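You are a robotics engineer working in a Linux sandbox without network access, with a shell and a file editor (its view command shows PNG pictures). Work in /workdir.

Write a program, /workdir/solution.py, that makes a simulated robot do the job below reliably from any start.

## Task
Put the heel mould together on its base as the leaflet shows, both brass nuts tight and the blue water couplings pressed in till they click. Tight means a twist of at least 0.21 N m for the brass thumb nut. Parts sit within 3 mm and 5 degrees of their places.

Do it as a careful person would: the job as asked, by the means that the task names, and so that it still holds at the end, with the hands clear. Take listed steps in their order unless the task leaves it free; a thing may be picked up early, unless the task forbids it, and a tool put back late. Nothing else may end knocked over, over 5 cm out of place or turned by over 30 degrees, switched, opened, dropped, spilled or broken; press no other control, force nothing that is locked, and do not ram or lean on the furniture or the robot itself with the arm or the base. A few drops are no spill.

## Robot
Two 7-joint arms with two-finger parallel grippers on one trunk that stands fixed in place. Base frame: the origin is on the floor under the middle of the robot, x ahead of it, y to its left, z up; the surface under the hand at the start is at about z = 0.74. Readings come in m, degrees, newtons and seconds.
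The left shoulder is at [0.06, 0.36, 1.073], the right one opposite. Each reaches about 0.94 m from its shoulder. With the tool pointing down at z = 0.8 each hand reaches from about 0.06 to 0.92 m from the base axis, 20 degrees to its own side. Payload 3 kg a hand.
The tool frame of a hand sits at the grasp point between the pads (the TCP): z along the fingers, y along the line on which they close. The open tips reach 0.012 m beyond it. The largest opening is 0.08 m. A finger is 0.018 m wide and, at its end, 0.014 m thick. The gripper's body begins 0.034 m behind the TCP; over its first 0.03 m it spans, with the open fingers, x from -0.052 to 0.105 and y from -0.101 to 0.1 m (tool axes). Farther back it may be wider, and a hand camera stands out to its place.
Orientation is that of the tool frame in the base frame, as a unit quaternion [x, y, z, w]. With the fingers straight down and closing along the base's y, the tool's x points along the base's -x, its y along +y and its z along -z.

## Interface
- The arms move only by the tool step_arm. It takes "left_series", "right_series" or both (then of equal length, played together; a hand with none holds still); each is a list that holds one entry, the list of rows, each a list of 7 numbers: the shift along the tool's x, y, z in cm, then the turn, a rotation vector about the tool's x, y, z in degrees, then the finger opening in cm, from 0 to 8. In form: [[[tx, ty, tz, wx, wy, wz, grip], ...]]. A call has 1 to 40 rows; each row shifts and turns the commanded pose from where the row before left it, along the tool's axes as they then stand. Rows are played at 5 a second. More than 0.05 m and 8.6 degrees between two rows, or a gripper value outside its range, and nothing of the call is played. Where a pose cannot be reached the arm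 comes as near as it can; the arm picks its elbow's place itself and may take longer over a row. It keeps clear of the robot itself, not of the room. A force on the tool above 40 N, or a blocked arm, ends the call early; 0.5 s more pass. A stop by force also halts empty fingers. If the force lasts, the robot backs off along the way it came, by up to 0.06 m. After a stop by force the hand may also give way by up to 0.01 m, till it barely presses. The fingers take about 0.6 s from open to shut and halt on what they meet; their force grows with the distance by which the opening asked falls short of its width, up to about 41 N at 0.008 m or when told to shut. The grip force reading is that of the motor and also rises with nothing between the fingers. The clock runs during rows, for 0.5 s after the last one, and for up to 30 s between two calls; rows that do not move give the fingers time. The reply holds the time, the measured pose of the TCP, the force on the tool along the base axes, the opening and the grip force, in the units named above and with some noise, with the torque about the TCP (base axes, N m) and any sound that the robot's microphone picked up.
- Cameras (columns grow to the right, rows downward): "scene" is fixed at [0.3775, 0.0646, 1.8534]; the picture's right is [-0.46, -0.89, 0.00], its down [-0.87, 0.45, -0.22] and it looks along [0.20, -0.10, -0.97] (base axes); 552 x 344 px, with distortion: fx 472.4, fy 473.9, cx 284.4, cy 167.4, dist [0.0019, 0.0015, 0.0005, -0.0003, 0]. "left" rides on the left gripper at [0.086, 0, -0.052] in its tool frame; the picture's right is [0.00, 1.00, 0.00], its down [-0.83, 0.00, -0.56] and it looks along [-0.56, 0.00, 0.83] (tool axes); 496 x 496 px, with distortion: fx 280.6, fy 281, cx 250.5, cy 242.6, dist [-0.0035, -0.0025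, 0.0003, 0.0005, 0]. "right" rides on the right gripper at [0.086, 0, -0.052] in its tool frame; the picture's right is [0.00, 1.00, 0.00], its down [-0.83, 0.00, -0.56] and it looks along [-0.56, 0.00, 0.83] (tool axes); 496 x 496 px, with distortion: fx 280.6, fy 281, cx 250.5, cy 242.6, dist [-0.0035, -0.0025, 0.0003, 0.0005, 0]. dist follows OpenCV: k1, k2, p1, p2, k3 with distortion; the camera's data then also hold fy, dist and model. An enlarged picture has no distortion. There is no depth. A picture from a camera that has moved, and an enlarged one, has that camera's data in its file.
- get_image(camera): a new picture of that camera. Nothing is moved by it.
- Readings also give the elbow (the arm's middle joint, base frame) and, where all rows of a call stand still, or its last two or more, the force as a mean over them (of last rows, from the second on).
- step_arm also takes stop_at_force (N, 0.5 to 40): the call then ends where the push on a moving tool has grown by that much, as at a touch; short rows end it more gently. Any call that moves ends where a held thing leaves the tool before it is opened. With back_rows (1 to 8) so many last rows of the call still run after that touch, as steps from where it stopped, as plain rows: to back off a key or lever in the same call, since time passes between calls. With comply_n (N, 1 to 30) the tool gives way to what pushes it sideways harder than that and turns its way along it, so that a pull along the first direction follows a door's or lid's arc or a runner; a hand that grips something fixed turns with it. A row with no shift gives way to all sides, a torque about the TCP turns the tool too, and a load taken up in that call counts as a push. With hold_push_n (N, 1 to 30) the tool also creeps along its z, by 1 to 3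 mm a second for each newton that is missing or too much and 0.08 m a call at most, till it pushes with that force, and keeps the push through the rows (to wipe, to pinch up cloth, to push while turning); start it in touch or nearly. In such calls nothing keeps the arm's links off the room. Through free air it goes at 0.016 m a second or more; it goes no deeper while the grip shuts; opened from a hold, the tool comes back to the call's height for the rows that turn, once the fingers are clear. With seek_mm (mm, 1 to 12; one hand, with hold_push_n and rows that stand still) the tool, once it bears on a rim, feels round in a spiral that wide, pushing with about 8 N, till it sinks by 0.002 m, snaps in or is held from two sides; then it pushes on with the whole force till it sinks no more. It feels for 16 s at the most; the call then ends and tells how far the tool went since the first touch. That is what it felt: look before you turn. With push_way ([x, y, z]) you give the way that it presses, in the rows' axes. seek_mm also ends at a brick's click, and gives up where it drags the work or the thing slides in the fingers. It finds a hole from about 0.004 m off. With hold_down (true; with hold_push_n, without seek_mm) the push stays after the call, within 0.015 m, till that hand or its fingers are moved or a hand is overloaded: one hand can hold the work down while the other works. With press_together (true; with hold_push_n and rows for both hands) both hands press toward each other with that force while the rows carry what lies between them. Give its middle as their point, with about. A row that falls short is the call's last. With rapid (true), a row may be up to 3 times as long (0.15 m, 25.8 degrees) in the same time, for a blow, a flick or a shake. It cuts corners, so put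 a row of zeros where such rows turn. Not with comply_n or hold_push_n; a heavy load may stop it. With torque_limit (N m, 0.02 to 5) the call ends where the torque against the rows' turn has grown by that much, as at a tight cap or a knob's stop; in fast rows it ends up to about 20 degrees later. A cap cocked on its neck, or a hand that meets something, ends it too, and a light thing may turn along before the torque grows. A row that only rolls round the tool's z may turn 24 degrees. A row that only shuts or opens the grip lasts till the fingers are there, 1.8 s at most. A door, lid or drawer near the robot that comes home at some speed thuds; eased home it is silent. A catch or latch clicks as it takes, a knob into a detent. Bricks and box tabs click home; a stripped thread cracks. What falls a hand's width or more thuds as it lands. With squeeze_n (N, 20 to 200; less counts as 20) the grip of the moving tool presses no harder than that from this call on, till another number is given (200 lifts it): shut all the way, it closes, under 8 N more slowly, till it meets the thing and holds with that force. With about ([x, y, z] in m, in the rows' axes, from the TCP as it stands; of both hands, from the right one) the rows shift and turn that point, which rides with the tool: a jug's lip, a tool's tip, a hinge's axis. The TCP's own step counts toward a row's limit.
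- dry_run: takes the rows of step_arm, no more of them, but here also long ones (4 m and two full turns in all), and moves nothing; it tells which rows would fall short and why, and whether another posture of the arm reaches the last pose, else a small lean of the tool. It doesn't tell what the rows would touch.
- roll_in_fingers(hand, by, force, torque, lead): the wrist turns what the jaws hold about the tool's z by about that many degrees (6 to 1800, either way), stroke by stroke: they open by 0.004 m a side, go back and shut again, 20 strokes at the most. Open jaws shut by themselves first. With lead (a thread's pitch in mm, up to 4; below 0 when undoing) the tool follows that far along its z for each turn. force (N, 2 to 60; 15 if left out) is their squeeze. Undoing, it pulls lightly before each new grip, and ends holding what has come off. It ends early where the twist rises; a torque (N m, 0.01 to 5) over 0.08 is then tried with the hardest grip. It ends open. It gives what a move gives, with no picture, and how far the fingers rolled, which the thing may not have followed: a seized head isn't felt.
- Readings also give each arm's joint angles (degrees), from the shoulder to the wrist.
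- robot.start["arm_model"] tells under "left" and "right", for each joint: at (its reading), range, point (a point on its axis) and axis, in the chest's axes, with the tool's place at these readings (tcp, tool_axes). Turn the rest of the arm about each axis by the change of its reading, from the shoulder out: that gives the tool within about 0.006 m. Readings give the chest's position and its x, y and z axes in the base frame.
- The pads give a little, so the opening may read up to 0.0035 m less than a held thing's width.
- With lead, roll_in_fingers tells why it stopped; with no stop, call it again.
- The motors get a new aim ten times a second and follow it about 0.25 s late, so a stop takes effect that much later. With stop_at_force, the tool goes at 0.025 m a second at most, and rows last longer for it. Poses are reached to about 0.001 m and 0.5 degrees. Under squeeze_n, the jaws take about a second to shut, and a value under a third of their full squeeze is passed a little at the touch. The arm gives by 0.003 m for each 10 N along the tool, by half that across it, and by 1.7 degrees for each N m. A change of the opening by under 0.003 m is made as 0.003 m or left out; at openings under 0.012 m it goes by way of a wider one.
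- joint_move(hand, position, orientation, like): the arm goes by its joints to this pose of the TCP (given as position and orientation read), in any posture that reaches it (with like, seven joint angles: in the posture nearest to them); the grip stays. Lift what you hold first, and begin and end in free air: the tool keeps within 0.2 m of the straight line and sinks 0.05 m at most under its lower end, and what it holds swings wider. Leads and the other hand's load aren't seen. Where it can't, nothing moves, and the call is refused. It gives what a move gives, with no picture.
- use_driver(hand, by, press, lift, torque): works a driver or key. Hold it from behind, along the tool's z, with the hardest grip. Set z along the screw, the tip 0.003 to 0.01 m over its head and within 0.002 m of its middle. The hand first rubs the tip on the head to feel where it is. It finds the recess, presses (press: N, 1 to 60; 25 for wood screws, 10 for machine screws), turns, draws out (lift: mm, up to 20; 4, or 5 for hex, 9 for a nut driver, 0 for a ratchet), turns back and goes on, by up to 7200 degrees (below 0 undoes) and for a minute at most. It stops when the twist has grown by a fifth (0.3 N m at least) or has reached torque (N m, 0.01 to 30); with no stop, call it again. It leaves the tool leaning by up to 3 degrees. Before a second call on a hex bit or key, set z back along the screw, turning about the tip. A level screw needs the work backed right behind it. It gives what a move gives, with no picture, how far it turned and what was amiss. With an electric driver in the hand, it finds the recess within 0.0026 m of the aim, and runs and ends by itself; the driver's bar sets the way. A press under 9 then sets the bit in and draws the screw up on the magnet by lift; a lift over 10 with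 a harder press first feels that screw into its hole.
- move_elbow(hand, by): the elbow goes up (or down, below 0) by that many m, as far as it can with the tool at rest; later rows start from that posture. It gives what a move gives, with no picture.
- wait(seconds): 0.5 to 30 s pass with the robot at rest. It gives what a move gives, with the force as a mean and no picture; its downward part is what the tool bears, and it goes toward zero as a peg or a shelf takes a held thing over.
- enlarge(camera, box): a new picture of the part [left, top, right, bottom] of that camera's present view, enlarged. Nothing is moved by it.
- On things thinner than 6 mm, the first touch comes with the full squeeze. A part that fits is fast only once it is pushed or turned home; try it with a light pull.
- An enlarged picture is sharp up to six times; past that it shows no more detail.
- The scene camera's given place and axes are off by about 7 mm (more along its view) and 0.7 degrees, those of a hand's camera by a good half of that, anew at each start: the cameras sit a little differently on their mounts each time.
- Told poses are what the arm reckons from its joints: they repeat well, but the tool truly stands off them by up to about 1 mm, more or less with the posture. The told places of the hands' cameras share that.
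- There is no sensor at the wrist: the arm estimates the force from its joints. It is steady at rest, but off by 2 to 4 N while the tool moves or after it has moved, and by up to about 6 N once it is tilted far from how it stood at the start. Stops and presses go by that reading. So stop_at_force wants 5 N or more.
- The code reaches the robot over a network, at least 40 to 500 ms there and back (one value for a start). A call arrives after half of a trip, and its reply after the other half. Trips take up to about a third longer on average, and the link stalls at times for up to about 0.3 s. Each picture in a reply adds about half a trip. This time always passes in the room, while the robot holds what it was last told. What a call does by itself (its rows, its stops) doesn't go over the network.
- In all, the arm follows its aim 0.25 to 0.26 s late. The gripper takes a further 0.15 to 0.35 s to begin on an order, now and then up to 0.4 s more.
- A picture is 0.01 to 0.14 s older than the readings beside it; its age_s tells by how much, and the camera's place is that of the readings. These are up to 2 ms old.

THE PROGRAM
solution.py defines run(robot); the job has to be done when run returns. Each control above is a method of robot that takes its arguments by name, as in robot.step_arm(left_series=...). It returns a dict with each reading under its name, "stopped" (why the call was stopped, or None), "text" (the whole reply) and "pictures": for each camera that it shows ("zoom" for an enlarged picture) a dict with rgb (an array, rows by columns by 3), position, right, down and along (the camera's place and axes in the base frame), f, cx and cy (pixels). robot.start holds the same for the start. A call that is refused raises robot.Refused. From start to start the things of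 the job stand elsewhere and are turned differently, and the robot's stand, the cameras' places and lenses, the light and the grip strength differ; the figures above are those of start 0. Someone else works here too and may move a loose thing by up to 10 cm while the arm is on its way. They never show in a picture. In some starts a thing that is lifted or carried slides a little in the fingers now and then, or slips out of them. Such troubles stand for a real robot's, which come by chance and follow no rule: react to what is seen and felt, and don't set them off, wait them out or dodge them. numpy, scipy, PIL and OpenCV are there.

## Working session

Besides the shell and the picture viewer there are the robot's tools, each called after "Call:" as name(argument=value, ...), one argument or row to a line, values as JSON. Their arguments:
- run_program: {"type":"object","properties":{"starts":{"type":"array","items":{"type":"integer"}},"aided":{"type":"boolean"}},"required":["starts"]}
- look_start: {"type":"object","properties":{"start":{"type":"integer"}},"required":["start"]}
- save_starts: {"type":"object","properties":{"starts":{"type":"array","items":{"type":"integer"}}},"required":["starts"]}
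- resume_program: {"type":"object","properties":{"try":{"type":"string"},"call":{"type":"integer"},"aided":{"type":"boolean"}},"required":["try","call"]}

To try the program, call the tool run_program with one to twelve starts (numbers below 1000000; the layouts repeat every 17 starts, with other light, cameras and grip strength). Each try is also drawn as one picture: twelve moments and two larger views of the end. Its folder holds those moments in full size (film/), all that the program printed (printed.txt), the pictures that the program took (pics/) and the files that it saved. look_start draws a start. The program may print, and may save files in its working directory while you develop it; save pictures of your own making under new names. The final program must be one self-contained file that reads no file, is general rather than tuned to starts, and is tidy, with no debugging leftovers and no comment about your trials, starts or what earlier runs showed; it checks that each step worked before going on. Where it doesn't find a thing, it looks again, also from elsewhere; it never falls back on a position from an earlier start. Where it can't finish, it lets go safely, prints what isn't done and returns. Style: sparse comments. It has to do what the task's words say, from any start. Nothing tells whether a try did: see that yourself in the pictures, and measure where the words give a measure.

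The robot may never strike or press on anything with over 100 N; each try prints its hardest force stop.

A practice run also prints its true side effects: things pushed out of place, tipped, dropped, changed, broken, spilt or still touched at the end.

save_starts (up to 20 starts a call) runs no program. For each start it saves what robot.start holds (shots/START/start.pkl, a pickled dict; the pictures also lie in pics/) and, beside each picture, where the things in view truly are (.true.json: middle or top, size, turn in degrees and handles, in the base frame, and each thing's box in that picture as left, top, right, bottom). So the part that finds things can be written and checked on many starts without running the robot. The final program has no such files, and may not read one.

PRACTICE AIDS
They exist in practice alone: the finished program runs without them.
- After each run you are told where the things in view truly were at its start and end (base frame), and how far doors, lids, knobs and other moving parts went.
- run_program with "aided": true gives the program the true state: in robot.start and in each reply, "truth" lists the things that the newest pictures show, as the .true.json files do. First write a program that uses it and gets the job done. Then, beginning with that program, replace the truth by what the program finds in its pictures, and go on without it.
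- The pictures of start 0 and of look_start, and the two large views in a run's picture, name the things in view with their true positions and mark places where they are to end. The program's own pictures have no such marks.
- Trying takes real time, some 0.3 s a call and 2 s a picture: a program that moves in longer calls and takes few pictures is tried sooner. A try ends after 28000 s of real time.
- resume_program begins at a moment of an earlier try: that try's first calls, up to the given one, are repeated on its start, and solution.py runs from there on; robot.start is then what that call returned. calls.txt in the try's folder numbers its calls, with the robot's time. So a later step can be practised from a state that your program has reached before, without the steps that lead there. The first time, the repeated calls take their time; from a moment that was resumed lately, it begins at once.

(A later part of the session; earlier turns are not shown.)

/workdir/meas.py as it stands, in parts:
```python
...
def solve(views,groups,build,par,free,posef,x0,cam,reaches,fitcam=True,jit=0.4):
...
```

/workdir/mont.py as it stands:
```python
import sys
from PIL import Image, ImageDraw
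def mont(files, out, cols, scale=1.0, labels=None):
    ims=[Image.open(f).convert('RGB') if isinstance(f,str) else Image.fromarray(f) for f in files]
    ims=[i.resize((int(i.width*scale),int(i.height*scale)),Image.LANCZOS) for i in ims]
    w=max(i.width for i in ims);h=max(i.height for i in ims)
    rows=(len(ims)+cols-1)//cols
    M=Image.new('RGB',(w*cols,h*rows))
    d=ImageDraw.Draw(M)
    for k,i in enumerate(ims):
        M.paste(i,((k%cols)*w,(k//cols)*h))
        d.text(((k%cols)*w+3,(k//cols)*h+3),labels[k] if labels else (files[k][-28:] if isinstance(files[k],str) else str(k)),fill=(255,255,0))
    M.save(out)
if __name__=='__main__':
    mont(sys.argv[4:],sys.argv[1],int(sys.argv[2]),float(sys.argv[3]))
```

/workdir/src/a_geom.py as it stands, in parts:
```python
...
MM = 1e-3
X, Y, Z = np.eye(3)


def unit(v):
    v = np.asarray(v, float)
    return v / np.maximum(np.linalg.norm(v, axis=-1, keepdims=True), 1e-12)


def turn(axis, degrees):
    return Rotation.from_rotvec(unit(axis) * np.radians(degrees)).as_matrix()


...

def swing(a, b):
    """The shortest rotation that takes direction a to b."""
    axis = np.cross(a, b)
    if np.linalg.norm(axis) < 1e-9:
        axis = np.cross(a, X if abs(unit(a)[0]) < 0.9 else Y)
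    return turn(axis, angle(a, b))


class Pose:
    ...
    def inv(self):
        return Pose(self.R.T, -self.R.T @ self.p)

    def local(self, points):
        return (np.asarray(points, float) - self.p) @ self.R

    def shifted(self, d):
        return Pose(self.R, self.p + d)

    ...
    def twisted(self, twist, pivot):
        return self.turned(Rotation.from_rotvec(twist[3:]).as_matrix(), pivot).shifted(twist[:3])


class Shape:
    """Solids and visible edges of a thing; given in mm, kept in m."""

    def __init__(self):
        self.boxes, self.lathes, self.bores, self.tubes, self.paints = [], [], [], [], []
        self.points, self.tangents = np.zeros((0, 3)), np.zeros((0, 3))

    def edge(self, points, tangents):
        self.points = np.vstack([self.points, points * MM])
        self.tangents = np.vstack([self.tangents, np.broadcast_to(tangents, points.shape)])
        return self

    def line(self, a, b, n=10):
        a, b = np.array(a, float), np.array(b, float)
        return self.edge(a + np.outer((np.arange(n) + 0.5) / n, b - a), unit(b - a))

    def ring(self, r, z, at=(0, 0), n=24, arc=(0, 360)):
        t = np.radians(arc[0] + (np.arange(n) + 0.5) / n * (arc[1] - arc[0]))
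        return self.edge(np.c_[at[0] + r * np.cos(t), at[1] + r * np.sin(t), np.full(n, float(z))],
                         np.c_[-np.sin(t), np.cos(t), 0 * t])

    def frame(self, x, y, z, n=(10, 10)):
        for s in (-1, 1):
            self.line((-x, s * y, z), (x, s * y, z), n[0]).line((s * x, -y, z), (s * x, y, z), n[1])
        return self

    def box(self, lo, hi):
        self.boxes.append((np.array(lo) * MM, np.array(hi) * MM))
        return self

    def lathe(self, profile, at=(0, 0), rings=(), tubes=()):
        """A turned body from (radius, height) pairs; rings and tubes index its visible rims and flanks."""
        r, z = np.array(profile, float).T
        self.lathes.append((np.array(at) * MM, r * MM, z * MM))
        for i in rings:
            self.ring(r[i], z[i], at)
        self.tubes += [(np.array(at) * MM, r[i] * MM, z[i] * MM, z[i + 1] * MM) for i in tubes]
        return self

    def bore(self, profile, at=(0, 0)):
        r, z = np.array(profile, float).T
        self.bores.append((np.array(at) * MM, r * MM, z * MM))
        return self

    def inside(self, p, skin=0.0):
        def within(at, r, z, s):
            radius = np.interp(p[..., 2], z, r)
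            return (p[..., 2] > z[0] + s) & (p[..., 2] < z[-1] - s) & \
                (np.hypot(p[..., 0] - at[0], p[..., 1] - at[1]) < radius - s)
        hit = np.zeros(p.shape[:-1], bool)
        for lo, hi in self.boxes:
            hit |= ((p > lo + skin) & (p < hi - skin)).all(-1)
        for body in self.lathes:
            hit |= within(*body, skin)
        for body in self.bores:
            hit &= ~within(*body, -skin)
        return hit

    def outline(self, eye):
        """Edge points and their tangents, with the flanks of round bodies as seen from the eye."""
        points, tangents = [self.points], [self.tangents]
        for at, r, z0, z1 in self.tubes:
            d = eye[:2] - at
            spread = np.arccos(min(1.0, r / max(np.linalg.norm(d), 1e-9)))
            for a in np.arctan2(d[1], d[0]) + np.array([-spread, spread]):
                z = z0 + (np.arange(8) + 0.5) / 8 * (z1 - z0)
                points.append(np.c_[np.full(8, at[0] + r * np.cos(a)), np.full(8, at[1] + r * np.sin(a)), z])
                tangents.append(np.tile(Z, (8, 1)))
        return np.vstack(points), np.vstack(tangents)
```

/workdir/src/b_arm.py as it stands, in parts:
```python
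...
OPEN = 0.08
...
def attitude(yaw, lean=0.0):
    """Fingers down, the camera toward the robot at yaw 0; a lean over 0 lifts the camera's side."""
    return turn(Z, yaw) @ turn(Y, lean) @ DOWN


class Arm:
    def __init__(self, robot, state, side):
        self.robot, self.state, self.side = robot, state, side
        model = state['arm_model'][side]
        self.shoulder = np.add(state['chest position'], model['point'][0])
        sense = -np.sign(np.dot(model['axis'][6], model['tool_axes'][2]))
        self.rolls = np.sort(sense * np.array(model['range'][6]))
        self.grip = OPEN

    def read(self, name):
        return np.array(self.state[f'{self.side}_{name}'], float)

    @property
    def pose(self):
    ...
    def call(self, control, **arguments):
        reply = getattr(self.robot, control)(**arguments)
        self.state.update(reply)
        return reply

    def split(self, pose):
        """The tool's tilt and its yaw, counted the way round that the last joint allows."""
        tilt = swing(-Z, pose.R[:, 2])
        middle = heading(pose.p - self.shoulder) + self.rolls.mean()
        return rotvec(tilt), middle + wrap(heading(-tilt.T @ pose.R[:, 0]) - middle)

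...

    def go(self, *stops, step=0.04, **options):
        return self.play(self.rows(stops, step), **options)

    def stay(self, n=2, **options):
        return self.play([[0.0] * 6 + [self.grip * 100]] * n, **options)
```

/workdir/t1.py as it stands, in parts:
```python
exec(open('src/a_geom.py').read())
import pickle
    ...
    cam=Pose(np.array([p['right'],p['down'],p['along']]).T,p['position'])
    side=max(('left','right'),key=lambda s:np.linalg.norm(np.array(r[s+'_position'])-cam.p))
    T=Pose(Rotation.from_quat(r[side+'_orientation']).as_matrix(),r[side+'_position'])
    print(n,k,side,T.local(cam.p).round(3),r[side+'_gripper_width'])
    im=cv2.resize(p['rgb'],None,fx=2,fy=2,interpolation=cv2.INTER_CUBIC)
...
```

View /workdir/v/a.png

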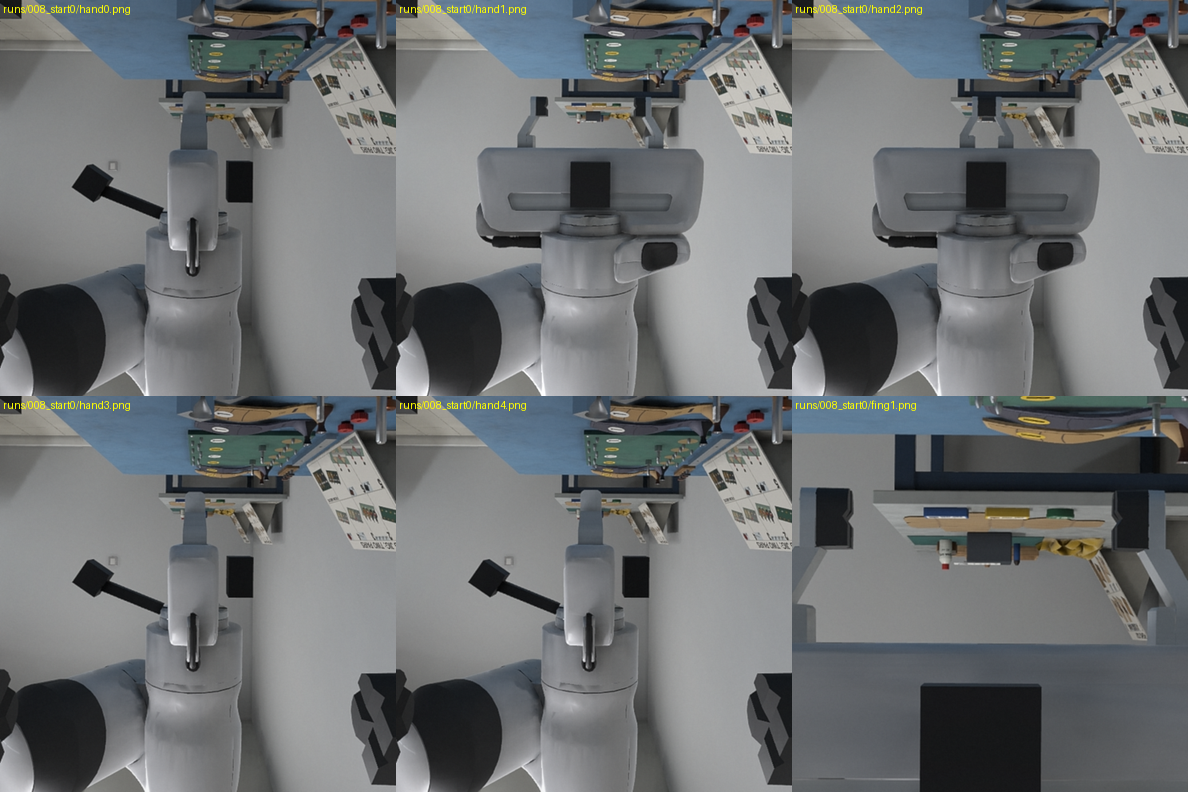

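```bash
cd /workdir && sed -n '/^def run/,$p' runs/008_start0/solution.py | head -30; python3 -c "
import pickle
r=pickle.load(open('runs/008_start0/hand0.pkl','rb')); print(r.keys(), r['text'])"; head -5 runs/010_start0/calls.txt | cut -c1-200
```

```text
def run(robot):
    L=Arm(robot,'left'); R=Arm(robot,'right')
    P=np.array([0.5,-0.05,0.95])
    for k,(yaw,g) in enumerate(((0,0.08),(90,0.08),(90,0.0),(0,0.0),(0,0.03))):
        R.go(P,down(yaw),g)
        if k==0:
            Q=Rot.from_euler('z',-90,degrees=True)*down(0,-55.8)
            L.go(P+[0,0.4,0.03]-Q.apply(CAM),Q)
        L.last=robot.wait(seconds=1)
        zoom(L,P+[0,0,0.08],0.36,f'hand{k}')
        zoom(L,P+[0,0,0.02],0.12,f'fing{k}')
        zoom(R,P,0.11,f'own{k}')
    R.go([0.5,-0.45,1.1],down(),0.08)
    Q=Rot.from_euler('z',-70,degrees=True)*down(0,-45)
    r=L.go(np.array([0.72,0.5,0.93])-Q.apply(CAM),Q)
    zoom(L,[0.9,0.15,0.83],0.4,'leafside')
    r=L.go([0.65,0.1,1.15],down()); zoom(L,[0.9,0.0,0.83],0.6,'leaftop')
    r=L.go([0.65,-0.0,1.05],down(0,-20)); zoom(L,[0.9,0.0,0.83],0.6,'leaftop2')
dict_keys(['stopped', 'text', '1.96 times; it has an f, cx and cy of its own', 'pictures']) 1.96 times; it has an f, cx and cy of its own
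1 2.6 s step_arm
2 4.6 s step_arm
3 6.3 s step_arm
4 12.0 s step_arm
5 13.1 s step_arm
```

```bash
cd /workdir && python3 - <<'E'
s=open('t1.py').read()
a=s.index("    side=max"); b=s.index("    im=cv2")
s=s[:a]+"    yaw,g={'0':(0,.08),'1':(90,.08),'2':(90,0)}[n[-1]]; T=Pose(turn(Z,yaw)@np.diag([-1.,1,-1]),(.5,-.05,.95))\n"+s[b:].replace("r[side+'_gripper_width']","g")
open('t1.py','w').write(s)
E
python3 t1.py
```

```text
(no output)
```

View /workdir/v/a.png

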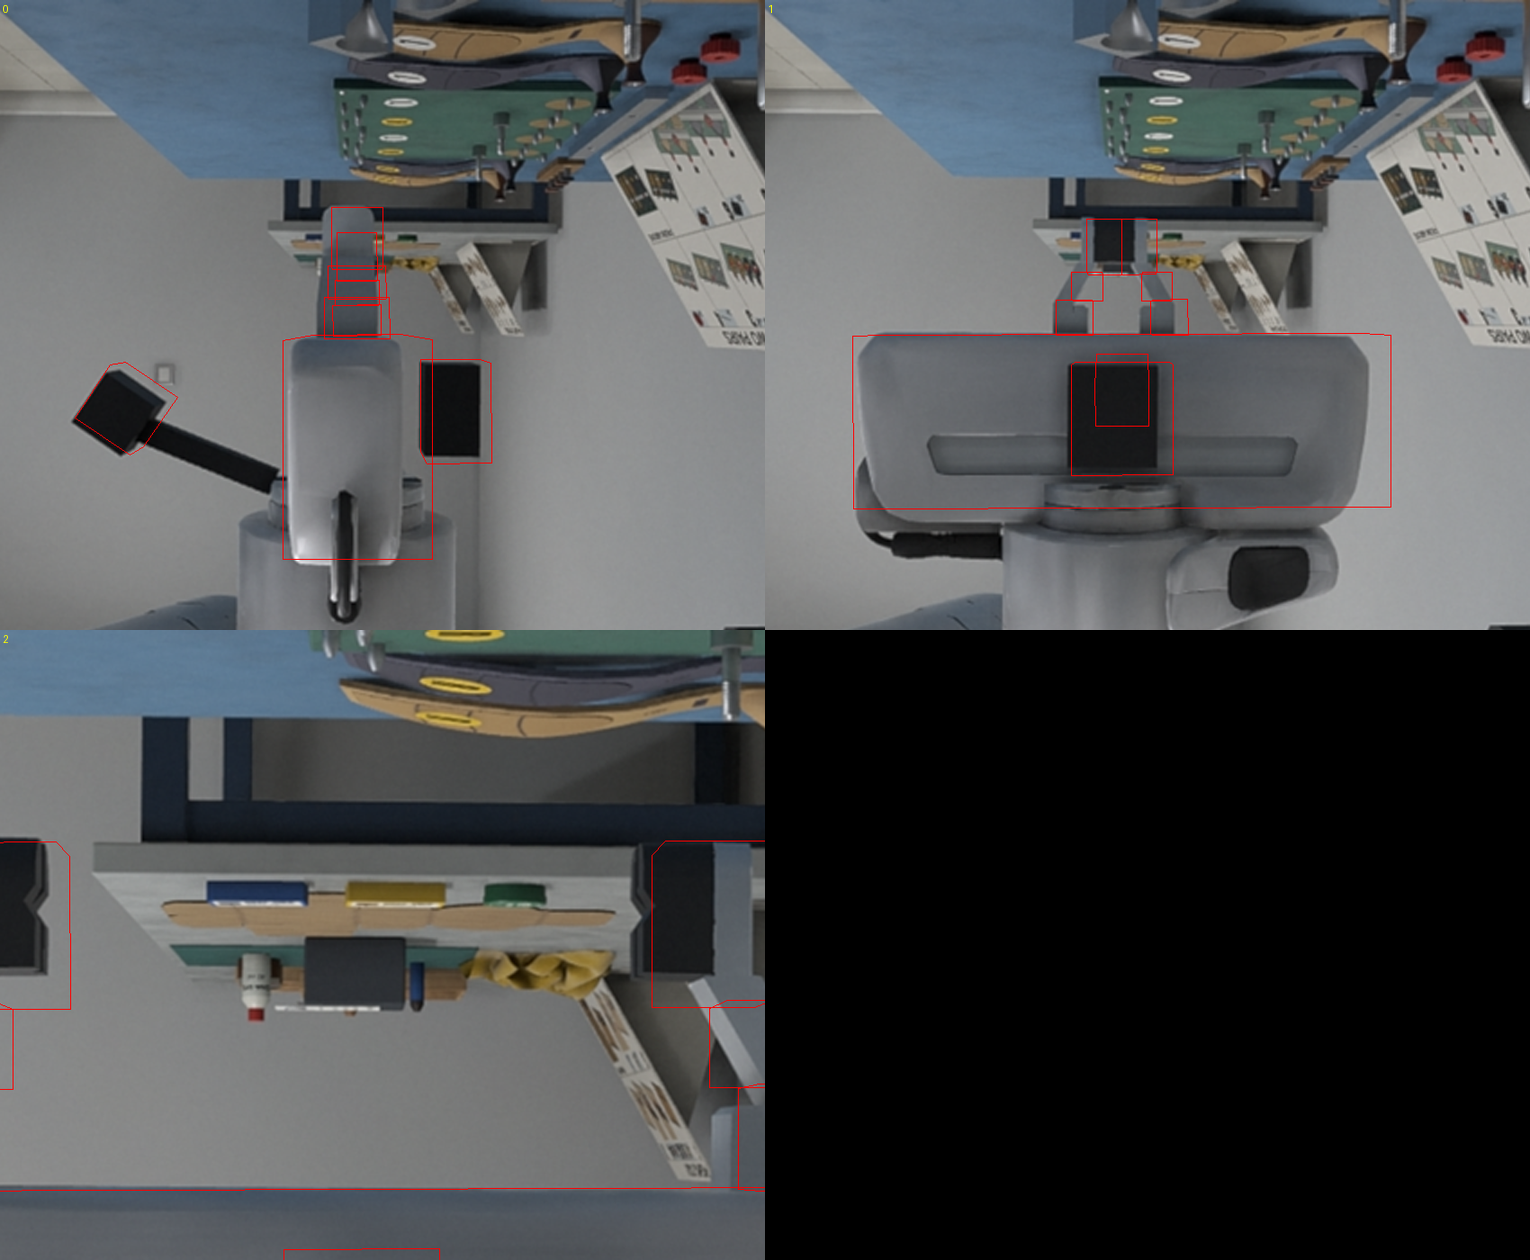

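```bash
cd /workdir
cat > t2.py <<'E'
import pickle,glob,json,numpy as np,cv2
from mont import mont
ims=[]
for f in sorted(glob.glob('runs/00[56]_start*/survey.pkl'))[:16]:
    s,R=pickle.load(open(f,'rb')); H=np.zeros((200,200,3)); N=np.zeros((200,200)); mats=[]
    for r in R:
        (k,p),=r['pictures'].items()
        if k!='zoom': continue
        im=cv2.GaussianBlur(p['rgb'].astype(np.float32),(0,0),1); L=np.log(im+6); a=L[...,0]-L[...,1]; b=L[...,2]-L[...,1]
        m=(a<-.15)&(b>.08); mats.append((np.median(a[m]),np.median(b[m]),np.median(im[...,1][m])))
        i=np.clip((a+1.2)*80,0,199).astype(int); j=np.clip((1.0-b)*60,0,199).astype(int)
        np.add.at(H,(j,i),im); np.add.at(N,(j,i),1)
    mats=np.array(mats); print(f[9:17],mats.mean(0).round(2),mats.std(0).round(2))
    I=H/np.maximum(N,1)[...,None]; I=np.where((N>12)[...,None],np.clip(I*1.4,0,255),255).astype(np.uint8); I[60]=0; I[:,96]=0
    ims.append(I)
mont(ims,'v/a.png',6,1.2)
print({tuple(t['foot_top_z']) for f in glob.glob('shots/*/pics/000_scene.true.json') for t in json.load(open(f))['things'] if 'plate' in t['name']})
E
python3 t2.py
```

```text
start0/s [ -0.27   0.2  109.2 ] [1.000e-02 1.000e-02 1.592e+01]
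start1/s [ -0.25   0.18 103.72] [2.000e-02 1.000e-02 1.309e+01]
start2/s [ -0.27   0.18 113.12] [1.000e-02 1.000e-02 1.313e+01]
start3/s [ -0.28   0.21 100.61] [0.01 0.   9.81]
start4/s [ -0.22   0.16 112.36] [1.000e-02 0.000e+00 1.128e+01]
start5/s [ -0.27   0.24 110.31] [0.   0.01 9.06]
start6/s [ -0.27   0.2  130.79] [1.00e-02 1.00e-02 1.79e+01]
start7/s [ -0.23   0.16 128.88] [1.000e-02 1.000e-02 1.682e+01]
start8/s [ -0.26   0.19 113.13] [ 0.02  0.   12.43]
start10/ [-0.23  0.17 94.75] [1.000e-02 1.000e-02 1.004e+01]
start11/ [ -0.28   0.23 113.55] [3.000e-02 1.000e-02 1.911e+01]
start12/ [ -0.27   0.21 109.65] [0.000e+00 1.000e-02 1.332e+01]
start13/ [ -0.24   0.18 106.7 ] [2.000e-02 1.000e-02 1.565e+01]
start14/ [-0.26  0.2  97.2 ] [1.000e-02 2.000e-02 1.019e+01]
start15/ [ -0.24   0.26 113.55] [ 0.06  0.03 14.52]
start16/ [ -0.27   0.2  115.48] [ 0.03  0.02 15.6 ]
{(0.74, 0.756)}
```

View /workdir/v/a.png

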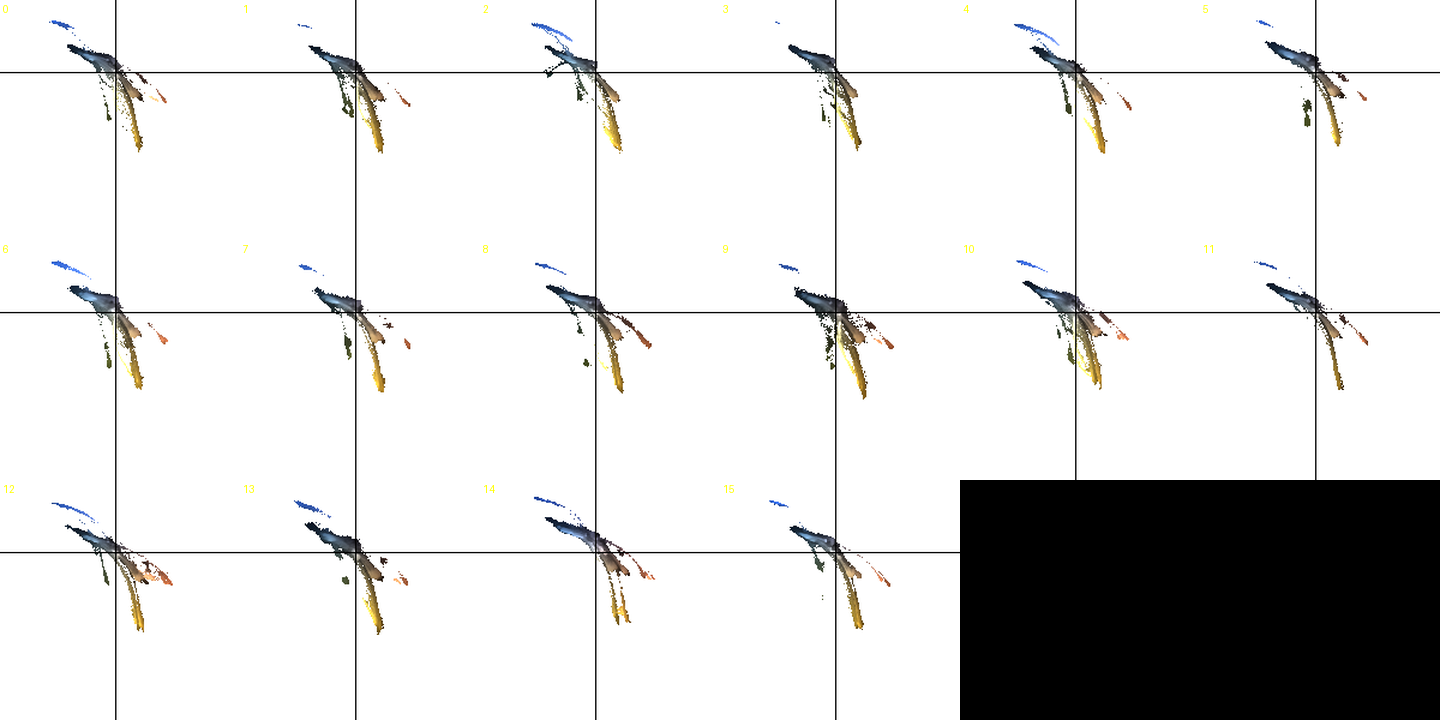

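```bash
cd /workdir && python3 - <<'E'
s=open('src/a_geom.py').read()
s=s[:s.index('class Shape:')]+'''class Shape:
    """Solids, surface points and visible edges of a thing; given in mm, kept in m."""

    def __init__(self, name='', pitch=2.5):
        self.name, self.pitch = name, pitch
        self.boxes, self.lathes, self.bores, self.tubes, self.pieces = [], [], [], [], []
        self.points, self.tangents, self.skin, self.normals = np.zeros((4, 0, 3))
        self.stuff = np.zeros(0, int)

    def spread(self, length, least=2):
        n = max(least, int(round(length / self.pitch)))
        return (np.arange(n) + 0.5) / n

    def edge(self, points, tangents):
        self.points = np.vstack([self.points, points * MM])
        self.tangents = np.vstack([self.tangents, np.broadcast_to(tangents, points.shape)])
        return self

    def line(self, a, b):
        d = np.subtract(b, a)
        return self.edge(a + np.outer(self.spread(np.linalg.norm(d)), d), unit(d))

    def ring(self, r, z, at=(0, 0), arc=(0, 360)):
        t = np.radians(arc[0] + self.spread(r * np.radians(arc[1] - arc[0]), 10) * (arc[1] - arc[0]))
        return self.edge(np.c_[at[0] + r * np.cos(t), at[1] + r * np.sin(t), 0 * t + z], np.c_[-np.sin(t), np.cos(t), 0 * t])

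    def frame(self, x, y, z):
        for s in (-1, 1):
            self.line((-x, s * y, z), (x, s * y, z)).line((s * x, -y, z), (s * x, y, z))
        return self

    def posts(self, x, y, z0, z1):
        for s, t in itertools.product((-1, 1), repeat=2):
            self.line((s * x, t * y, z0), (s * x, t * y, z1))
        return self

    def coat(self, points, normals, stuff):
        self.skin = np.vstack([self.skin, points * MM])
        self.normals = np.vstack([self.normals, np.broadcast_to(normals, points.shape)])
        self.stuff = np.r_[self.stuff, np.full(len(points), stuff)]
        return self

    def box(self, a, b, stuff=GREY):
        lo, hi = np.minimum(a, b), np.maximum(a, b)
        self.boxes.append((lo * MM, hi * MM))
        self.pieces.append(corners(lo, hi) * MM)
        for axis, (end, sign) in itertools.product(range(3), ((lo, -1), (hi, 1))):
            ticks = [[end[i]] if i == axis else lo[i] + self.spread(hi[i] - lo[i]) * (hi[i] - lo[i]) for i in range(3)]
            self.coat(grid(*ticks), sign * np.eye(3)[axis], stuff)
        return self

    def lathe(self, profile, stuff, at=(0, 0), rings=(), tubes=()):
        """A turned body from (radius, height) pairs; rings and tubes index its visible rims and flanks."""
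        r, z = np.array(profile, float).T
        self.lathes.append((np.array(at) * MM, r * MM, z * MM))
        self.pieces.append(np.vstack([circle(a * 1.01, b, at, 16) for a, b in profile]) * MM)
        closed = np.vstack([(0, z[0]), profile, (0, z[-1])])
        for a, b in zip(closed, closed[1:]):
            out, up = unit((b[1] - a[1], a[0] - b[0]))
            for radius, height in a + np.outer(self.spread(np.linalg.norm(b - a), 1), b - a):
                n = 4 * len(self.spread(radius * np.pi / 2))
                self.coat(circle(radius, height, at, n), circle(out, up, (0, 0), n), stuff)
        for i in rings:
            self.ring(r[i], z[i], at)
        self.tubes += [(np.array(at) * MM, r[i] * MM, (z[i] + self.spread(z[i + 1] - z[i]) * (z[i + 1] - z[i])) * MM)
                       for i in tubes]
        return self

    def bore(self, profile, at=(0, 0)):
        r, z = np.array(profile, float).T
        self.bores.append((np.array(at) * MM, r * MM, z * MM))
        return self

    def done(self, rests=(0,), period=0):
        """rests: the tilts in which it can lie; period: the turn about z that leaves it unchanged, 0 if any does."""
        outer = self.inside(self.skin - 0.2 * MM * self.normals) & ~self.inside(self.skin + 0.2 * MM * self.normals)
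        order = np.random.default_rng(0).permutation(np.flatnonzero(outer))
        self.skin, self.normals, self.stuff = self.skin[order], self.normals[order], self.stuff[order]
        self.hull = np.vstack(self.pieces)
        self.middle = (self.hull.min(0) + self.hull.max(0)) / 2
        self.radius = np.linalg.norm(self.hull - self.middle, axis=1).max()
        self.rests = [turn(Y, rest) if np.isscalar(rest) else rest for rest in rests]
        self.period = period
        return self

    def inside(self, p, skin=0.0):
        def within(at, r, z, s):
            near = (p[..., 2] > z[0] + s) & (p[..., 2] < z[-1] - s) & (np.abs(p[..., 1] - at[1]) < r.max() - s)
            q = p[near]
            near[near] = np.hypot(q[:, 0] - at[0], q[:, 1] - at[1]) < np.interp(q[:, 2], z, r) - s
            return near
        hit = np.zeros(p.shape[:-1], bool)
        for lo, hi in self.boxes:
            hit |= ((p > lo + skin) & (p < hi - skin)).all(-1)
        for body in self.lathes:
            hit |= within(*body, skin)
        for body in self.bores:
            hit &= ~within(*body, -skin)
        return hit

    def outline(self, eye):
        """Edge points and their tangents, with the flanks of round bodies as seen from the eye."""
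        points, tangents = [self.points], [self.tangents]
        for at, r, z in self.tubes:
            d = eye[:2] - at
            if np.linalg.norm(d) > 2 * r:
                for a in np.arctan2(d[1], d[0]) + np.array([-1, 1]) * np.arccos(r / np.linalg.norm(d)):
                    points.append(np.c_[0 * z + at[0] + r * np.cos(a), 0 * z + at[1] + r * np.sin(a), z])
                    tangents.append(np.outer(0 * z + 1, Z))
        return np.vstack(points), np.vstack(tangents)

    def resting(self, R, spot, floor):
        """The pose with this attitude, the middle over the spot and the lowest point on the floor."""
        middle = R @ self.middle
        return Pose(R, (spot[0] - middle[0], spot[1] - middle[1], floor - (self.hull @ R[2]).min()))
'''
s=s.replace('''X, Y, Z = np.eye(3)
''','''X, Y, Z = np.eye(3)
MAT, GREY, DARK, BRASS, COPPER, BLUE, WOOD = range(7)
''').replace('''def swing(a, b):''','''def grid(*ticks):
    return np.stack(np.meshgrid(*ticks, indexing='ij'), -1).reshape(-1, len(ticks)).astype(float)


def corners(lo, hi):
    return grid(*zip(lo, hi))


def circle(r, z, at, n):
    t = np.arange(n) * 2 * np.pi / n
    return np.c_[at[0] + r * np.cos(t), at[1] + r * np.sin(t), 0 * t + z]


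def ramp(x, zero, one):
    return np.clip((x - zero) / (one - zero), 0, 1)


def swing(a, b):''')
open('src/a_geom.py','w').write(s)
E
git mv -f src/b_arm.py src/c_arm.py 2>/dev/null || mv src/b_arm.py src/c_arm.py
cat > src/b_parts.py <<'E'


TABLE = 0.74
HOLE_Y, PORT_Y, BUSH_Y, STUD_Y = 32.4, 64, 96, 128
PLATE_Z = 83.6
SIDES = (turn(Y, 90), turn(Y, -90), turn(X, 90), turn(X, -90))


def make_base():
    s = Shape('base', 4).box((-45, -150, 0), (45, 150, 20), DARK).frame(45, 150, 20).box((-28, -3, 20), (28, 3, 32.4), DARK)
    for k in (-1, 1):
        s.box((k * 27.4, -82, 20), (k * 35.4, 82, 32.4), DARK).box((-28, k * 76, 20), (28, k * 82, 32.4), DARK)
        for x, z in ((27.4, 20), (28.9, 32.4), (33.9, 32.4)):
            s.line((k * x, -72, z), (k * x, 72, z))
        s.ring(8.25, 20, (0, k * HOLE_Y)).bore([(8.25, 6), (8.25, 20.5)], (0, k * HOLE_Y))
        s.lathe([(12, 20), (12, 32.5)], BRASS, (0, k * BUSH_Y), (1,), (0,)).ring(8.05, 32.5, (0, k * BUSH_Y))
        s.bore([(7.2, 6), (7.2, 31.2), (8.2, 32.8)], (0, k * BUSH_Y))
        s.lathe([(9, 20), (9, PLATE_Z)], GREY, (0, k * STUD_Y), (1,), (0,))
        s.lathe([(4, PLATE_Z), (4, 110), (3, 111.6)], GREY, (0, k * STUD_Y), (2,), (0,))
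        s.ring(4.9, 21.2, (-33, k * 138)).ring(4.9, 21.2, (33, k * 138))
    return s.done(period=180)


def make_plate():
    s = Shape('cover plate', 4).box((-26, -143, 0), (26, 143, 12)).frame(26, 143, 12).frame(26, 143, 0)
    for k in (-1, 1):
        for y, r in ((HOLE_Y, 5.75), (BUSH_Y, 7.3), (STUD_Y, 4.7)):
            s.ring(r, 12, (0, k * y)).bore([(r, -1), (r, 13)], (0, k * y))
        s.lathe([(8.8, 12), (8.8, 16)], BLUE, (0, k * PORT_Y), (0, 1)).ring(4.8, 16, (0, k * PORT_Y))
        s.bore([(4.05, -1), (4.05, 15), (4.9, 16.3)], (0, k * PORT_Y))
    return s.done(period=180)


def make_cavity():
    """The open face is toward +x."""
    s = Shape('cavity block').box((-14.5, -27, 0), (14.5, 27, 52)).posts(14.5, 27, 0, 52)
    s.bore([(8.5, -1), (8.5, 10), (5, 11), (6, 20), (21.5, 46), (21.5, 53)], (14.5, 0))
    for z, r, depth in ((0, 8.5, 10), (52, 21.5, 46)):
        s.line((-14.5, -27, z), (-14.5, 27, z)).ring(r, z, (14.5, 0), (90, 270))
        for k in (-1, 1):
            s.line((-14.5, k * 27, z), (14.5, k * 27, z)).line((14.5, k * 27, z), (14.5, k * r, z))
            s.line((14.5, k * r, z), (14.5, k * r, depth))
    return s.done((0, 180, *SIDES), 360)


def make_leaflet():
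    """The foot edge lies along y; the sheet leans back toward +x."""
    s, up = Shape('leaflet', 8), turn(Y, -58) @ X
    s.line((0, -210, 2), (0, 210, 2)).coat(np.array([up * t + Y * y for t, y in grid((4, 12), range(-205, 206, 10))]), Z, GREY)
    for k in (-1, 1):
        s.line(k * 210 * Y, k * 210 * Y + 150 * up)
    for t in range(0, 310, 3):
        s.boxes.append((np.array([t * up[0], -211, 0]) * MM, np.array([(t + 3) * up[0] + 1, 211, (t + 3) * up[2]]) * MM))
    s.pieces = [corners(*box) for box in s.boxes] + [corners((0.16, -0.211, 0), (0.2, 0.211, 0.26))]
    s.hull, s.middle, s.radius, s.boxes = np.vstack(s.pieces), np.zeros(3), 0.25, []
    return s


BASE, PLATE, CAVITY, LEAFLET = make_base(), make_plate(), make_cavity(), make_leaflet()
RACK = Shape('rack', 4).box((-22, -82, 0), (22, 82, 26), WOOD).frame(22, 82, 26).frame(22, 82, 0).done(period=180)
PIN = (Shape('core pin', 2).lathe([(7, 0), (7.9, 1.5), (7.9, 23.6), (7, 24.6)], DARK, rings=(1, 2, 3), tubes=(1,))
       .lathe([(1.8, 24.6), (1.8, 35), (1, 36)], GREY, tubes=(0,)).done((0, 90)))
LOCK = (Shape('locking block').box((-7, -27, 0), (7, 27, 42), BRASS).frame(7, 27, 42).frame(7, 27, 0).posts(7, 27, 0, 42)
        .done((0, SIDES[0], SIDES[2]), 180))
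SEAT = (Shape('seat core').lathe([(19, 0), (21, 2), (21, 5.4)], DARK, rings=(0,))
        .lathe([(24, 5.4), (24, 15.5), (23.1, 16.5)], DARK, rings=(0, 1, 2), tubes=(0,))
        .ring(7.5, 16.5).ring(6.5, 0).bore([(6.5, -1), (6.5, 15.5), (7.7, 16.8)]).done((0, 180, 90)))
PILLAR = Shape('guide pillar').lathe([(5, 0), (7, 3), (7, 93), (5, 96)], GREY, rings=(0, 3), tubes=(1,)).done((0, 90))
NUT = (Shape('thumb nut', 2).lathe([(8.8, 0), (8.8, 7.8)], BRASS, rings=(0,), tubes=(0,))
       .lathe([(15.2, 7.8), (15.2, 17.8), (14, 19)], BRASS, rings=(0, 1, 2), tubes=(0,))
       .ring(5.1, 19).ring(5.1, 0).bore([(5.1, -1), (5.1, 20)]).done((0, 180, 90, 50.5)))
SPRUE = (Shape('sprue bush', 2).lathe([(4, 0), (5.15, 2), (5.15, 20.2)], COPPER, rings=(0,), tubes=(1,))
         .lathe([(11, 20.2), (11, 32.2), (10, 33.4)], COPPER, rings=(0, 1, 2), tubes=(0,))
         .ring(2.9, 33.4).bore([(2.9, 25), (2.9, 34)]).done((0, 180, 90, 72)))
COUPLING = (Shape('water coupling', 2).lathe([(2.9, 0), (3.85, 1.4), (3.85, 11)], BRASS, rings=(0, 2), tubes=(1,))
            .lathe([(8.5, 11), (8.5, 27.1), (6.8, 29)], BLUE, rings=(0, 1, 2), tubes=(0,))
            .lathe([(4.4, 29), (4.4, 33.5), (3.4, 35)], BRASS, rings=(0, 2), tubes=(0,)).done((90, 0, 180)))


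def hand_pieces(opening):
    """Convex pieces of the gripper in its own frame, the fingers first."""
    w, pieces = opening / MM / 2, []
    for k in (-1, 1):
        pieces.append(np.vstack([corners((-8.8, k * w, 12), (8.8, k * (w + 13), 11)),
                                 corners((-9.3, k * w, -6), (9.3, k * (w + 14.5), -5))]))
        pieces.append(np.vstack([corners((-9.3, k * (w + 7), -6), (9.3, k * (w + 14.5), -5)),
                                 corners((-10.5, k * (w + 11), -35), (10.5, k * (w + 26.5), -24))]))
    pieces += [corners((-21, -103, -100), (21, 103, -34)), corners((-53, -18, -84), (-20, 18, -44)),
               corners((-12, -12, -26), (12, 12, -2)) @ turn(Y, -34.2).T + (86, 0, -52),
               np.vstack([corners((80, -6, -77), (84, 6, -66)), corners((20, -6, -102), (24, 6, -91))]),
               np.vstack([circle(46, z, (0, 0), 12) for z in (-106, -260)]),
               np.vstack([circle(r, z, (0, 0), 12) for r, z in ((85, -108), (108, -108), (108, -135))])[[2, 3, 4, 8, 9, 10, 14, 15, 16, 20, 21, 22, 26, 27, 28, 32, 33, 34]]]
    return [piece * MM for piece in pieces]
E
cat > src/d_sight.py <<'E'


class Relief:
    """A map of the heights of things, in cells of a millimetre."""
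    LOW, SIZE = np.array([0.1, -0.75]), (1050, 1500)

    def __init__(self, things=(), clutter=None):
        self.map = np.zeros(self.SIZE, np.float32)
        pieces = [thing.pose(piece) for thing in things for piece in thing.shape.pieces]
        for piece in sorted(pieces, key=lambda p: p[:, 2].max()):
            cells = ((piece[:, :2] - self.LOW) / MM * 8)[:, ::-1].astype(np.int32)
            cv2.fillConvexPoly(self.map, cv2.convexHull(cells), float(piece[:, 2].max() - TABLE), shift=3)
        if clutter is not None:
            self.map = np.maximum(self.map, clutter)
        self.grown = {0: self.map}

    def cells(self, points):
        return tuple(np.clip((points[..., i] - self.LOW[i]) / MM + 0.5, 0, self.SIZE[i] - 1).astype(int) for i in (0, 1))

    def gap(self, points, margin=0):
        """How high the points are over whatever lies within the margin (mm) of them."""
        if margin not in self.grown:
            self.grown[margin] = cv2.dilate(self.map, disc(margin))
        return points[..., 2] - TABLE - self.grown[margin][self.cells(points)]


def disc(r):
    return (np.hypot(*np.mgrid[-r:r + 1, -r:r + 1]) <= r + 0.3).astype(np.uint8)


def materials(rgb):
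    """For each pixel, how well its colour suits each kind of stuff."""
    r, g, b = cv2.split(np.log(cv2.GaussianBlur(rgb.astype(np.float32), (0, 0), 0.8) + 6))
    warm, cold = r - g, b - g
    hue, strength = np.degrees(np.arctan2(-cold, warm)), np.hypot(warm, cold)
    blue = ramp(cold + 0.45 * warm, 0.28, 0.4)
    mat = ramp(warm, -0.08, -0.15) * ramp(cold, 0.02, 0.08) * (1 - blue)
    grey = ramp(np.abs(warm), 0.16, 0.09) * ramp(np.abs(cold - 0.05), 0.32, 0.2)
    usual = np.median(g[mat > 0.5]) if (mat > 0.5).sum() > 2000 else np.log(90)
    dark = np.maximum(grey * ramp(g - usual, 0.35, 0.0), ramp(g - usual, -0.5, -0.8) * ramp(cold, -0.25, -0.1) * (1 - blue))
    mat *= ramp(g - usual, -1.15, -0.85)
    brass = ramp(hue, 56, 64) * ramp(hue, 140, 120) * ramp(strength, 0.12, 0.3)
    copper = ramp(hue, 54, 46) * ramp(hue, -10, 8) * ramp(strength, 0.1, 0.22)
    wood = ramp(hue, 38, 46) * ramp(hue, 72, 64) * ramp(strength, 0.12, 0.22)
    return (np.stack([mat, grey, dark, brass, copper, blue, wood]) * 255).astype(np.uint8)


class View:
    """A picture of a hand camera, with what is needed to match models to it."""

    def __init__(self, picture, arm):
        self.arm, self.rgb = arm, picture['rgb']
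        axes = np.transpose([picture['right'], picture['down'], picture['along']])
        self.told = Pose(Rotation.from_matrix(axes).as_matrix(), picture['position'])
        self.f, self.centre = picture['f'], np.array([picture['cx'], picture['cy']])
        self.size = np.array(self.rgb.shape[1::-1])
        self.log = cv2.GaussianBlur(np.log(self.rgb.astype(np.float32) + 14), (0, 0), 1.0)
        self.stuff = materials(self.rgb)
        self.hand = np.full(self.rgb.shape[:2], 9, np.float32)
        for piece in hand_pieces(float(arm.read('gripper_width')))[4::-1]:
            front = np.maximum(arm.lens.local(piece), (-9, -9, 0.02))
            pixels = self.centre + self.f * (front[:, None, :2] + corners((-4, -4), (4, 4)) * MM) / front[:, None, 2:]
            cv2.fillConvexPoly(self.hand, cv2.convexHull(pixels.reshape(-1, 2).astype(np.int32)), float(front[:, 2].mean()))
        self.slopes = {}

    @property
    def camera(self):
        return self.told @ self.arm.mount

    def pixel(self, points, camera=None):
        q = (camera or self.camera).local(points)
        return self.centre + self.f * q[..., :2] / np.maximum(q[..., 2:], 0.01)

    def find(self, points):
        """The points' rows and columns, and which of them are in the picture and not behind the fingers."""
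        q = self.camera.local(points).astype(np.float32)
        scale = self.f / np.maximum(q[..., 2], 0.01)
        col, row = ((q[..., i] * scale + (self.centre[i] + 0.5)).astype(np.int32) for i in (0, 1))
        seen = (col > 3) & (row > 3) & (col < self.size[0] - 4) & (row < self.size[1] - 4)
        row, col = row * seen, col * seen
        return row, col, seen & (q[..., 2] < self.hand[row, col])

    def edges(self, slack):
        """For eight directions, how strong an edge runs that way within so many pixels."""
        if slack not in self.slopes:
            gx, gy = cv2.Sobel(self.log, cv2.CV_32F, 1, 0) / 8, cv2.Sobel(self.log, cv2.CV_32F, 0, 1) / 8
            a, b, total = (gx * gx - gy * gy).sum(2), (2 * gx * gy).sum(2), (gx * gx + gy * gy).sum(2)
            weight = ramp(np.sqrt(total), 0.02, 0.075) / np.maximum(total, 1e-9)
            maps = [ramp(-(a * np.cos(t) + b * np.sin(t)) * weight, 0.0, 0.9) * ramp(-(a * np.cos(t) + b * np.sin(t)) / np.maximum(total, 1e-9), 0.5, 0.8)
                    for t in np.arange(8) * np.pi / 4]
            self.slopes[slack] = np.stack([cv2.dilate((m * 255).astype(np.uint8), disc(slack)) for m in maps])
        return self.slopes[slack]


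RAY = np.r_[0.5, 1, 1.7, 2.6, 4:30:2, 30:160:5] * MM


class Sight:
    """The edges and surface points of a thing that one view can show."""

    def __init__(self, shape, pose, view, relief=None, most=400):
        self.view, eye = view, view.camera.p

        def exposed(points):
            ray = points[:, None] + unit(pose.local(eye) - points)[:, None] * RAY[RAY < 2 * shape.radius + 0.002, None]
            ok = ~shape.inside(ray, 0.15 * MM).any(1)
            if relief is not None:
                world = pose(points)
                ok &= (relief.gap(world[:, None] + unit(eye - world)[:, None] * RAY[4:, None]) > -MM).all(1)
                ok &= view.find(world)[2]
            return ok
        points, tangents = shape.outline(pose.local(eye))
        keep = np.flatnonzero(exposed(points))
        self.share = max(1.0, len(keep) / most)
        keep = keep[(np.arange(min(most, len(keep))) * self.share).astype(int)]
        self.points, self.tangents = points[keep], tangents[keep]
        facing = (unit(pose.local(eye) - shape.skin) * shape.normals).sum(1)
        mirror = (shape.stuff <= GREY) & (shape.normals @ pose.R[2] < 0.6)
        keep = np.flatnonzero((facing > 0.35) & ~mirror)[:most // 2]
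        keep = keep[exposed(shape.skin[keep])]
        self.skin, self.stuff = shape.skin[keep], shape.stuff[keep]

    def match(self, pose, reach):
        """Searches across each edge: gives the points, the way across, how far off the edge lies and how clear it is."""
        points, along = pose(self.points), self.tangents @ pose.R.T
        rays = points - self.view.camera.p
        across, pixel = unit(np.cross(rays, along)), np.linalg.norm(rays, axis=1).mean() / self.view.f
        reach = max(reach, 1.8 * pixel)
        steps = np.arange(-int(reach / pixel) - 2, int(reach / pixel) + 3) * pixel
        profile = 0
        for aside in (-1.5, 0, 1.5):
            at = self.view.pixel((points + along * aside * pixel)[:, None] + across[:, None] * steps[:, None]).astype(np.float32)
            profile = profile + cv2.remap(self.view.log, at[..., 0], at[..., 1], cv2.INTER_LINEAR, borderMode=cv2.BORDER_REPLICATE)
        slope = np.linalg.norm(profile[:, 2:] - profile[:, :-2], axis=2) / 6
        before, peak, after = slope[:, :-2], slope[:, 1:-1], slope[:, 2:]
        merit = np.minimum(peak, 0.1) * (peak > before) * (peak >= after) * np.exp(-(steps[2:-2] / reach) ** 2)
        best = np.arange(len(points)), merit.argmax(1)
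        bend = np.minimum((before - 2 * peak + after)[best], -1e-9)
        miss = steps[2:-2][best[1]] + pixel * np.clip((before - after)[best] / bend / 2, -0.5, 0.5)
        clear = ramp(peak[best], 0.012, 0.05) * (merit[best] > 0) * self.view.find(points)[2]
        return points, across, miss, clear


def sights(shape, pose, views, relief, most=400):
    near = [v for v in views if v.find(pose(shape.skin[:40]))[2].any() or shape.radius > 0.06]
    found = [Sight(shape, pose, view, relief, most) for view in near]
    return [s for s in found if len(s.points) >= 8]


def refine(shape, pose, views, relief, doubt, reaches=(2, 1.3, 0.8, 0.5), axes=np.eye(3)):
    """Pulls a pose onto the pictures' edges. doubt: how far off it may be, in mm along and degrees about the axes."""
    seen, pivot, moved = sights(shape, pose, views, relief), pose(shape.middle), np.zeros(6)
    frame = np.kron(np.eye(2), axes)
    prior = frame @ np.diag(1 / np.r_[np.multiply(doubt[:3], MM), np.radians(doubt[3:])] ** 2) @ frame.T
    for reach in reaches if seen else ():
        points, across, miss, clear = map(np.concatenate, zip(*(s.match(pose, reach * MM) for s in seen)))
        rows, step = np.c_[across, np.cross(points - pivot, across)], np.zeros(6)
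        for _ in range(4):
            weight = clear / (1 + ((miss - rows @ step) / (max(0.15, reach / 3) * MM)) ** 2) / (0.5 * MM) ** 2
            step = np.linalg.solve(rows.T * weight @ rows + prior, rows.T * weight @ miss - prior @ moved)
        pose, pivot, moved = pose.twisted(step, pivot), pivot + step[:3], moved + step
    return pose


def judge(shape, pose, views, relief, slack=0.45):
    """The share of the edges and of the colours that the pictures bear out, and the weight of that evidence."""
    edges, colours, seen = [np.zeros(0)], [np.zeros(0)], sights(shape, pose, views, relief)
    for sight in seen:
        _, _, miss, clear = sight.match(pose, 2 * slack * MM)
        edges.append(clear * np.exp(-0.5 * (miss / (slack * MM)) ** 2))
        row, col, ok = sight.view.find(pose(sight.skin))
        colours.append(sight.view.stuff[sight.stuff, row, col][ok] / 255)
    edges, colours = np.concatenate(edges), np.concatenate(colours)
    edge, colour = edges.sum() / (len(edges) + 3), (colours.sum() + 1.5) / (len(colours) + 3)
    length = len(edges) * shape.pitch / max(1, len(seen))
    return edge, colour, (edge - 0.35 + 0.6 * (colour - 0.75)) * np.sqrt(length)


def scan(shape, pose, shifts, views, slack=1.5, most=48):
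    """A rough score of the pose under each of the shifts."""
    edges, colours, centre = np.zeros((2, 2, len(shifts))), None, pose.shifted(shifts.mean(0))
    edges, colours = edges
    for view in views:
        sight = Sight(shape, centre, view, None, most)
        points = centre(sight.points)
        way = view.pixel(points + 1e-4 * sight.tangents @ pose.R.T) - view.pixel(points)
        bins = np.round(np.arctan2(way[:, 1], way[:, 0]) * 8 / np.pi).astype(int) % 8
        pixels = int(np.clip(round(slack * MM * view.f / np.linalg.norm(centre.p - view.camera.p)), 1, 9))
        for total, points, maps, layer in ((edges, sight.points, view.edges(pixels), bins),
                                           (colours, sight.skin, view.stuff, sight.stuff)):
            row, col, ok = view.find(pose(points) + shifts[:, None])
            total += (maps[layer, row, col] * ok).sum(1) / 255, ok.sum(1)
    return edges[0] / (edges[1] + most / 4) + 0.6 * (colours[0] + 1) / (colours[1] + 2)
E
python3 - <<'E'
import re
s=open('/workdir/src/c_arm.py').read()
s=s.replace('''        self.grip = OPEN
''','''        self.grip = OPEN
        picture = state['pictures'][side]
        camera = np.transpose([picture['right'], picture['down'], picture['along']])
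        self.lens = self.pose.inv() @ Pose(Rotation.from_matrix(camera).as_matrix(), picture['position'])
        self.mount = Pose()
''').replace('''    def go(self,''','''    def look(self, point, span):
        """An enlarged picture about the point, that wide there."""
        picture = self.state['pictures'][self.side]
        q = (self.pose @ self.lens @ self.mount).local(point)
        size = np.array(picture['rgb'].shape[1::-1]) - 1
        half = np.clip(span / 2 * picture['f'] / q[2], size.min() / 12 + 1, size.min() / 2)
        middle = np.clip(np.array([picture['cx'], picture['cy']]) + picture['f'] * q[:2] / q[2], half, size - half)
        return self.view(*(middle - half), *(middle + half))

    def view(self, *box):
        return View(self.robot.enlarge(camera=self.side, box=[int(v) for v in box])['pictures']['zoom'], self)

    def aiming(self, point, distance, R):
        """The tool pose in which the camera looks straight at the point."""
        return Pose(R, point - R @ self.lens(distance * Z))

    def go(self,''').replace("self.state.update(reply)","self.state.update({k: v for k, v in reply.items() if k != 'pictures'})")
open('/workdir/src/c_arm.py','w').write(s)
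E
cat > e3.py <<'E'

import pickle
def run(robot):
    st=dict(robot.start); arms=[Arm(robot,st,s) for s in ('left','right')]; out=[]
    def shot(A,box):
        out.append((A.side,robot.enlarge(camera=A.side,box=[int(v) for v in box])['pictures']['zoom'],dict(st,pictures=None)))
    park=lambda A,k:A.go(Pose(attitude(k*35),(0.42,k*0.58,1.12)))
    park(arms[1],-1)
    for A,k in zip(arms,(1,-1)):
        for x,y,lean in ((0.42,0.36,14),(0.62,0.36,14),(0.82,0.36,4),(0.82,0.12,4),(0.62,0.12,14),(0.42,0.12,14)):
            g=A.aiming(np.array([x,k*y,TABLE]),0.36,attitude(0,lean)); A.go(g); A.stay(1)
            if np.linalg.norm(A.pose.p-g.p)>0.004: print('short',A.side,x,y,A.pose.p-g.p)
            shot(A,(5,50,295,340)); shot(A,(200,50,490,340))
        park(A,k)
    pickle.dump((robot.start,out),open('survey.pkl','wb'))
E
cat src/a_geom.py src/b_parts.py src/c_arm.py src/d_sight.py e3.py > solution.py; time python3 -c "
exec(open('solution.py').read())
for s in (BASE,PLATE,CAVITY,PIN,LOCK,SEAT,PILLAR,NUT,SPRUE,COUPLING,RACK): print(s.name,len(s.points),len(s.skin))"
```

```text
base 588 5782
cover plate 478 2310
cavity block 244 1610
core pin 72 456
locking block 180 1216
seat core 261 856
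guide pillar 26 640
thumb nut 200 676
sprue bush 124 572
water coupling 122 436
rack 208 1526
real	0m0.900s
user	0m0.617s
sys	0m0.123s
```

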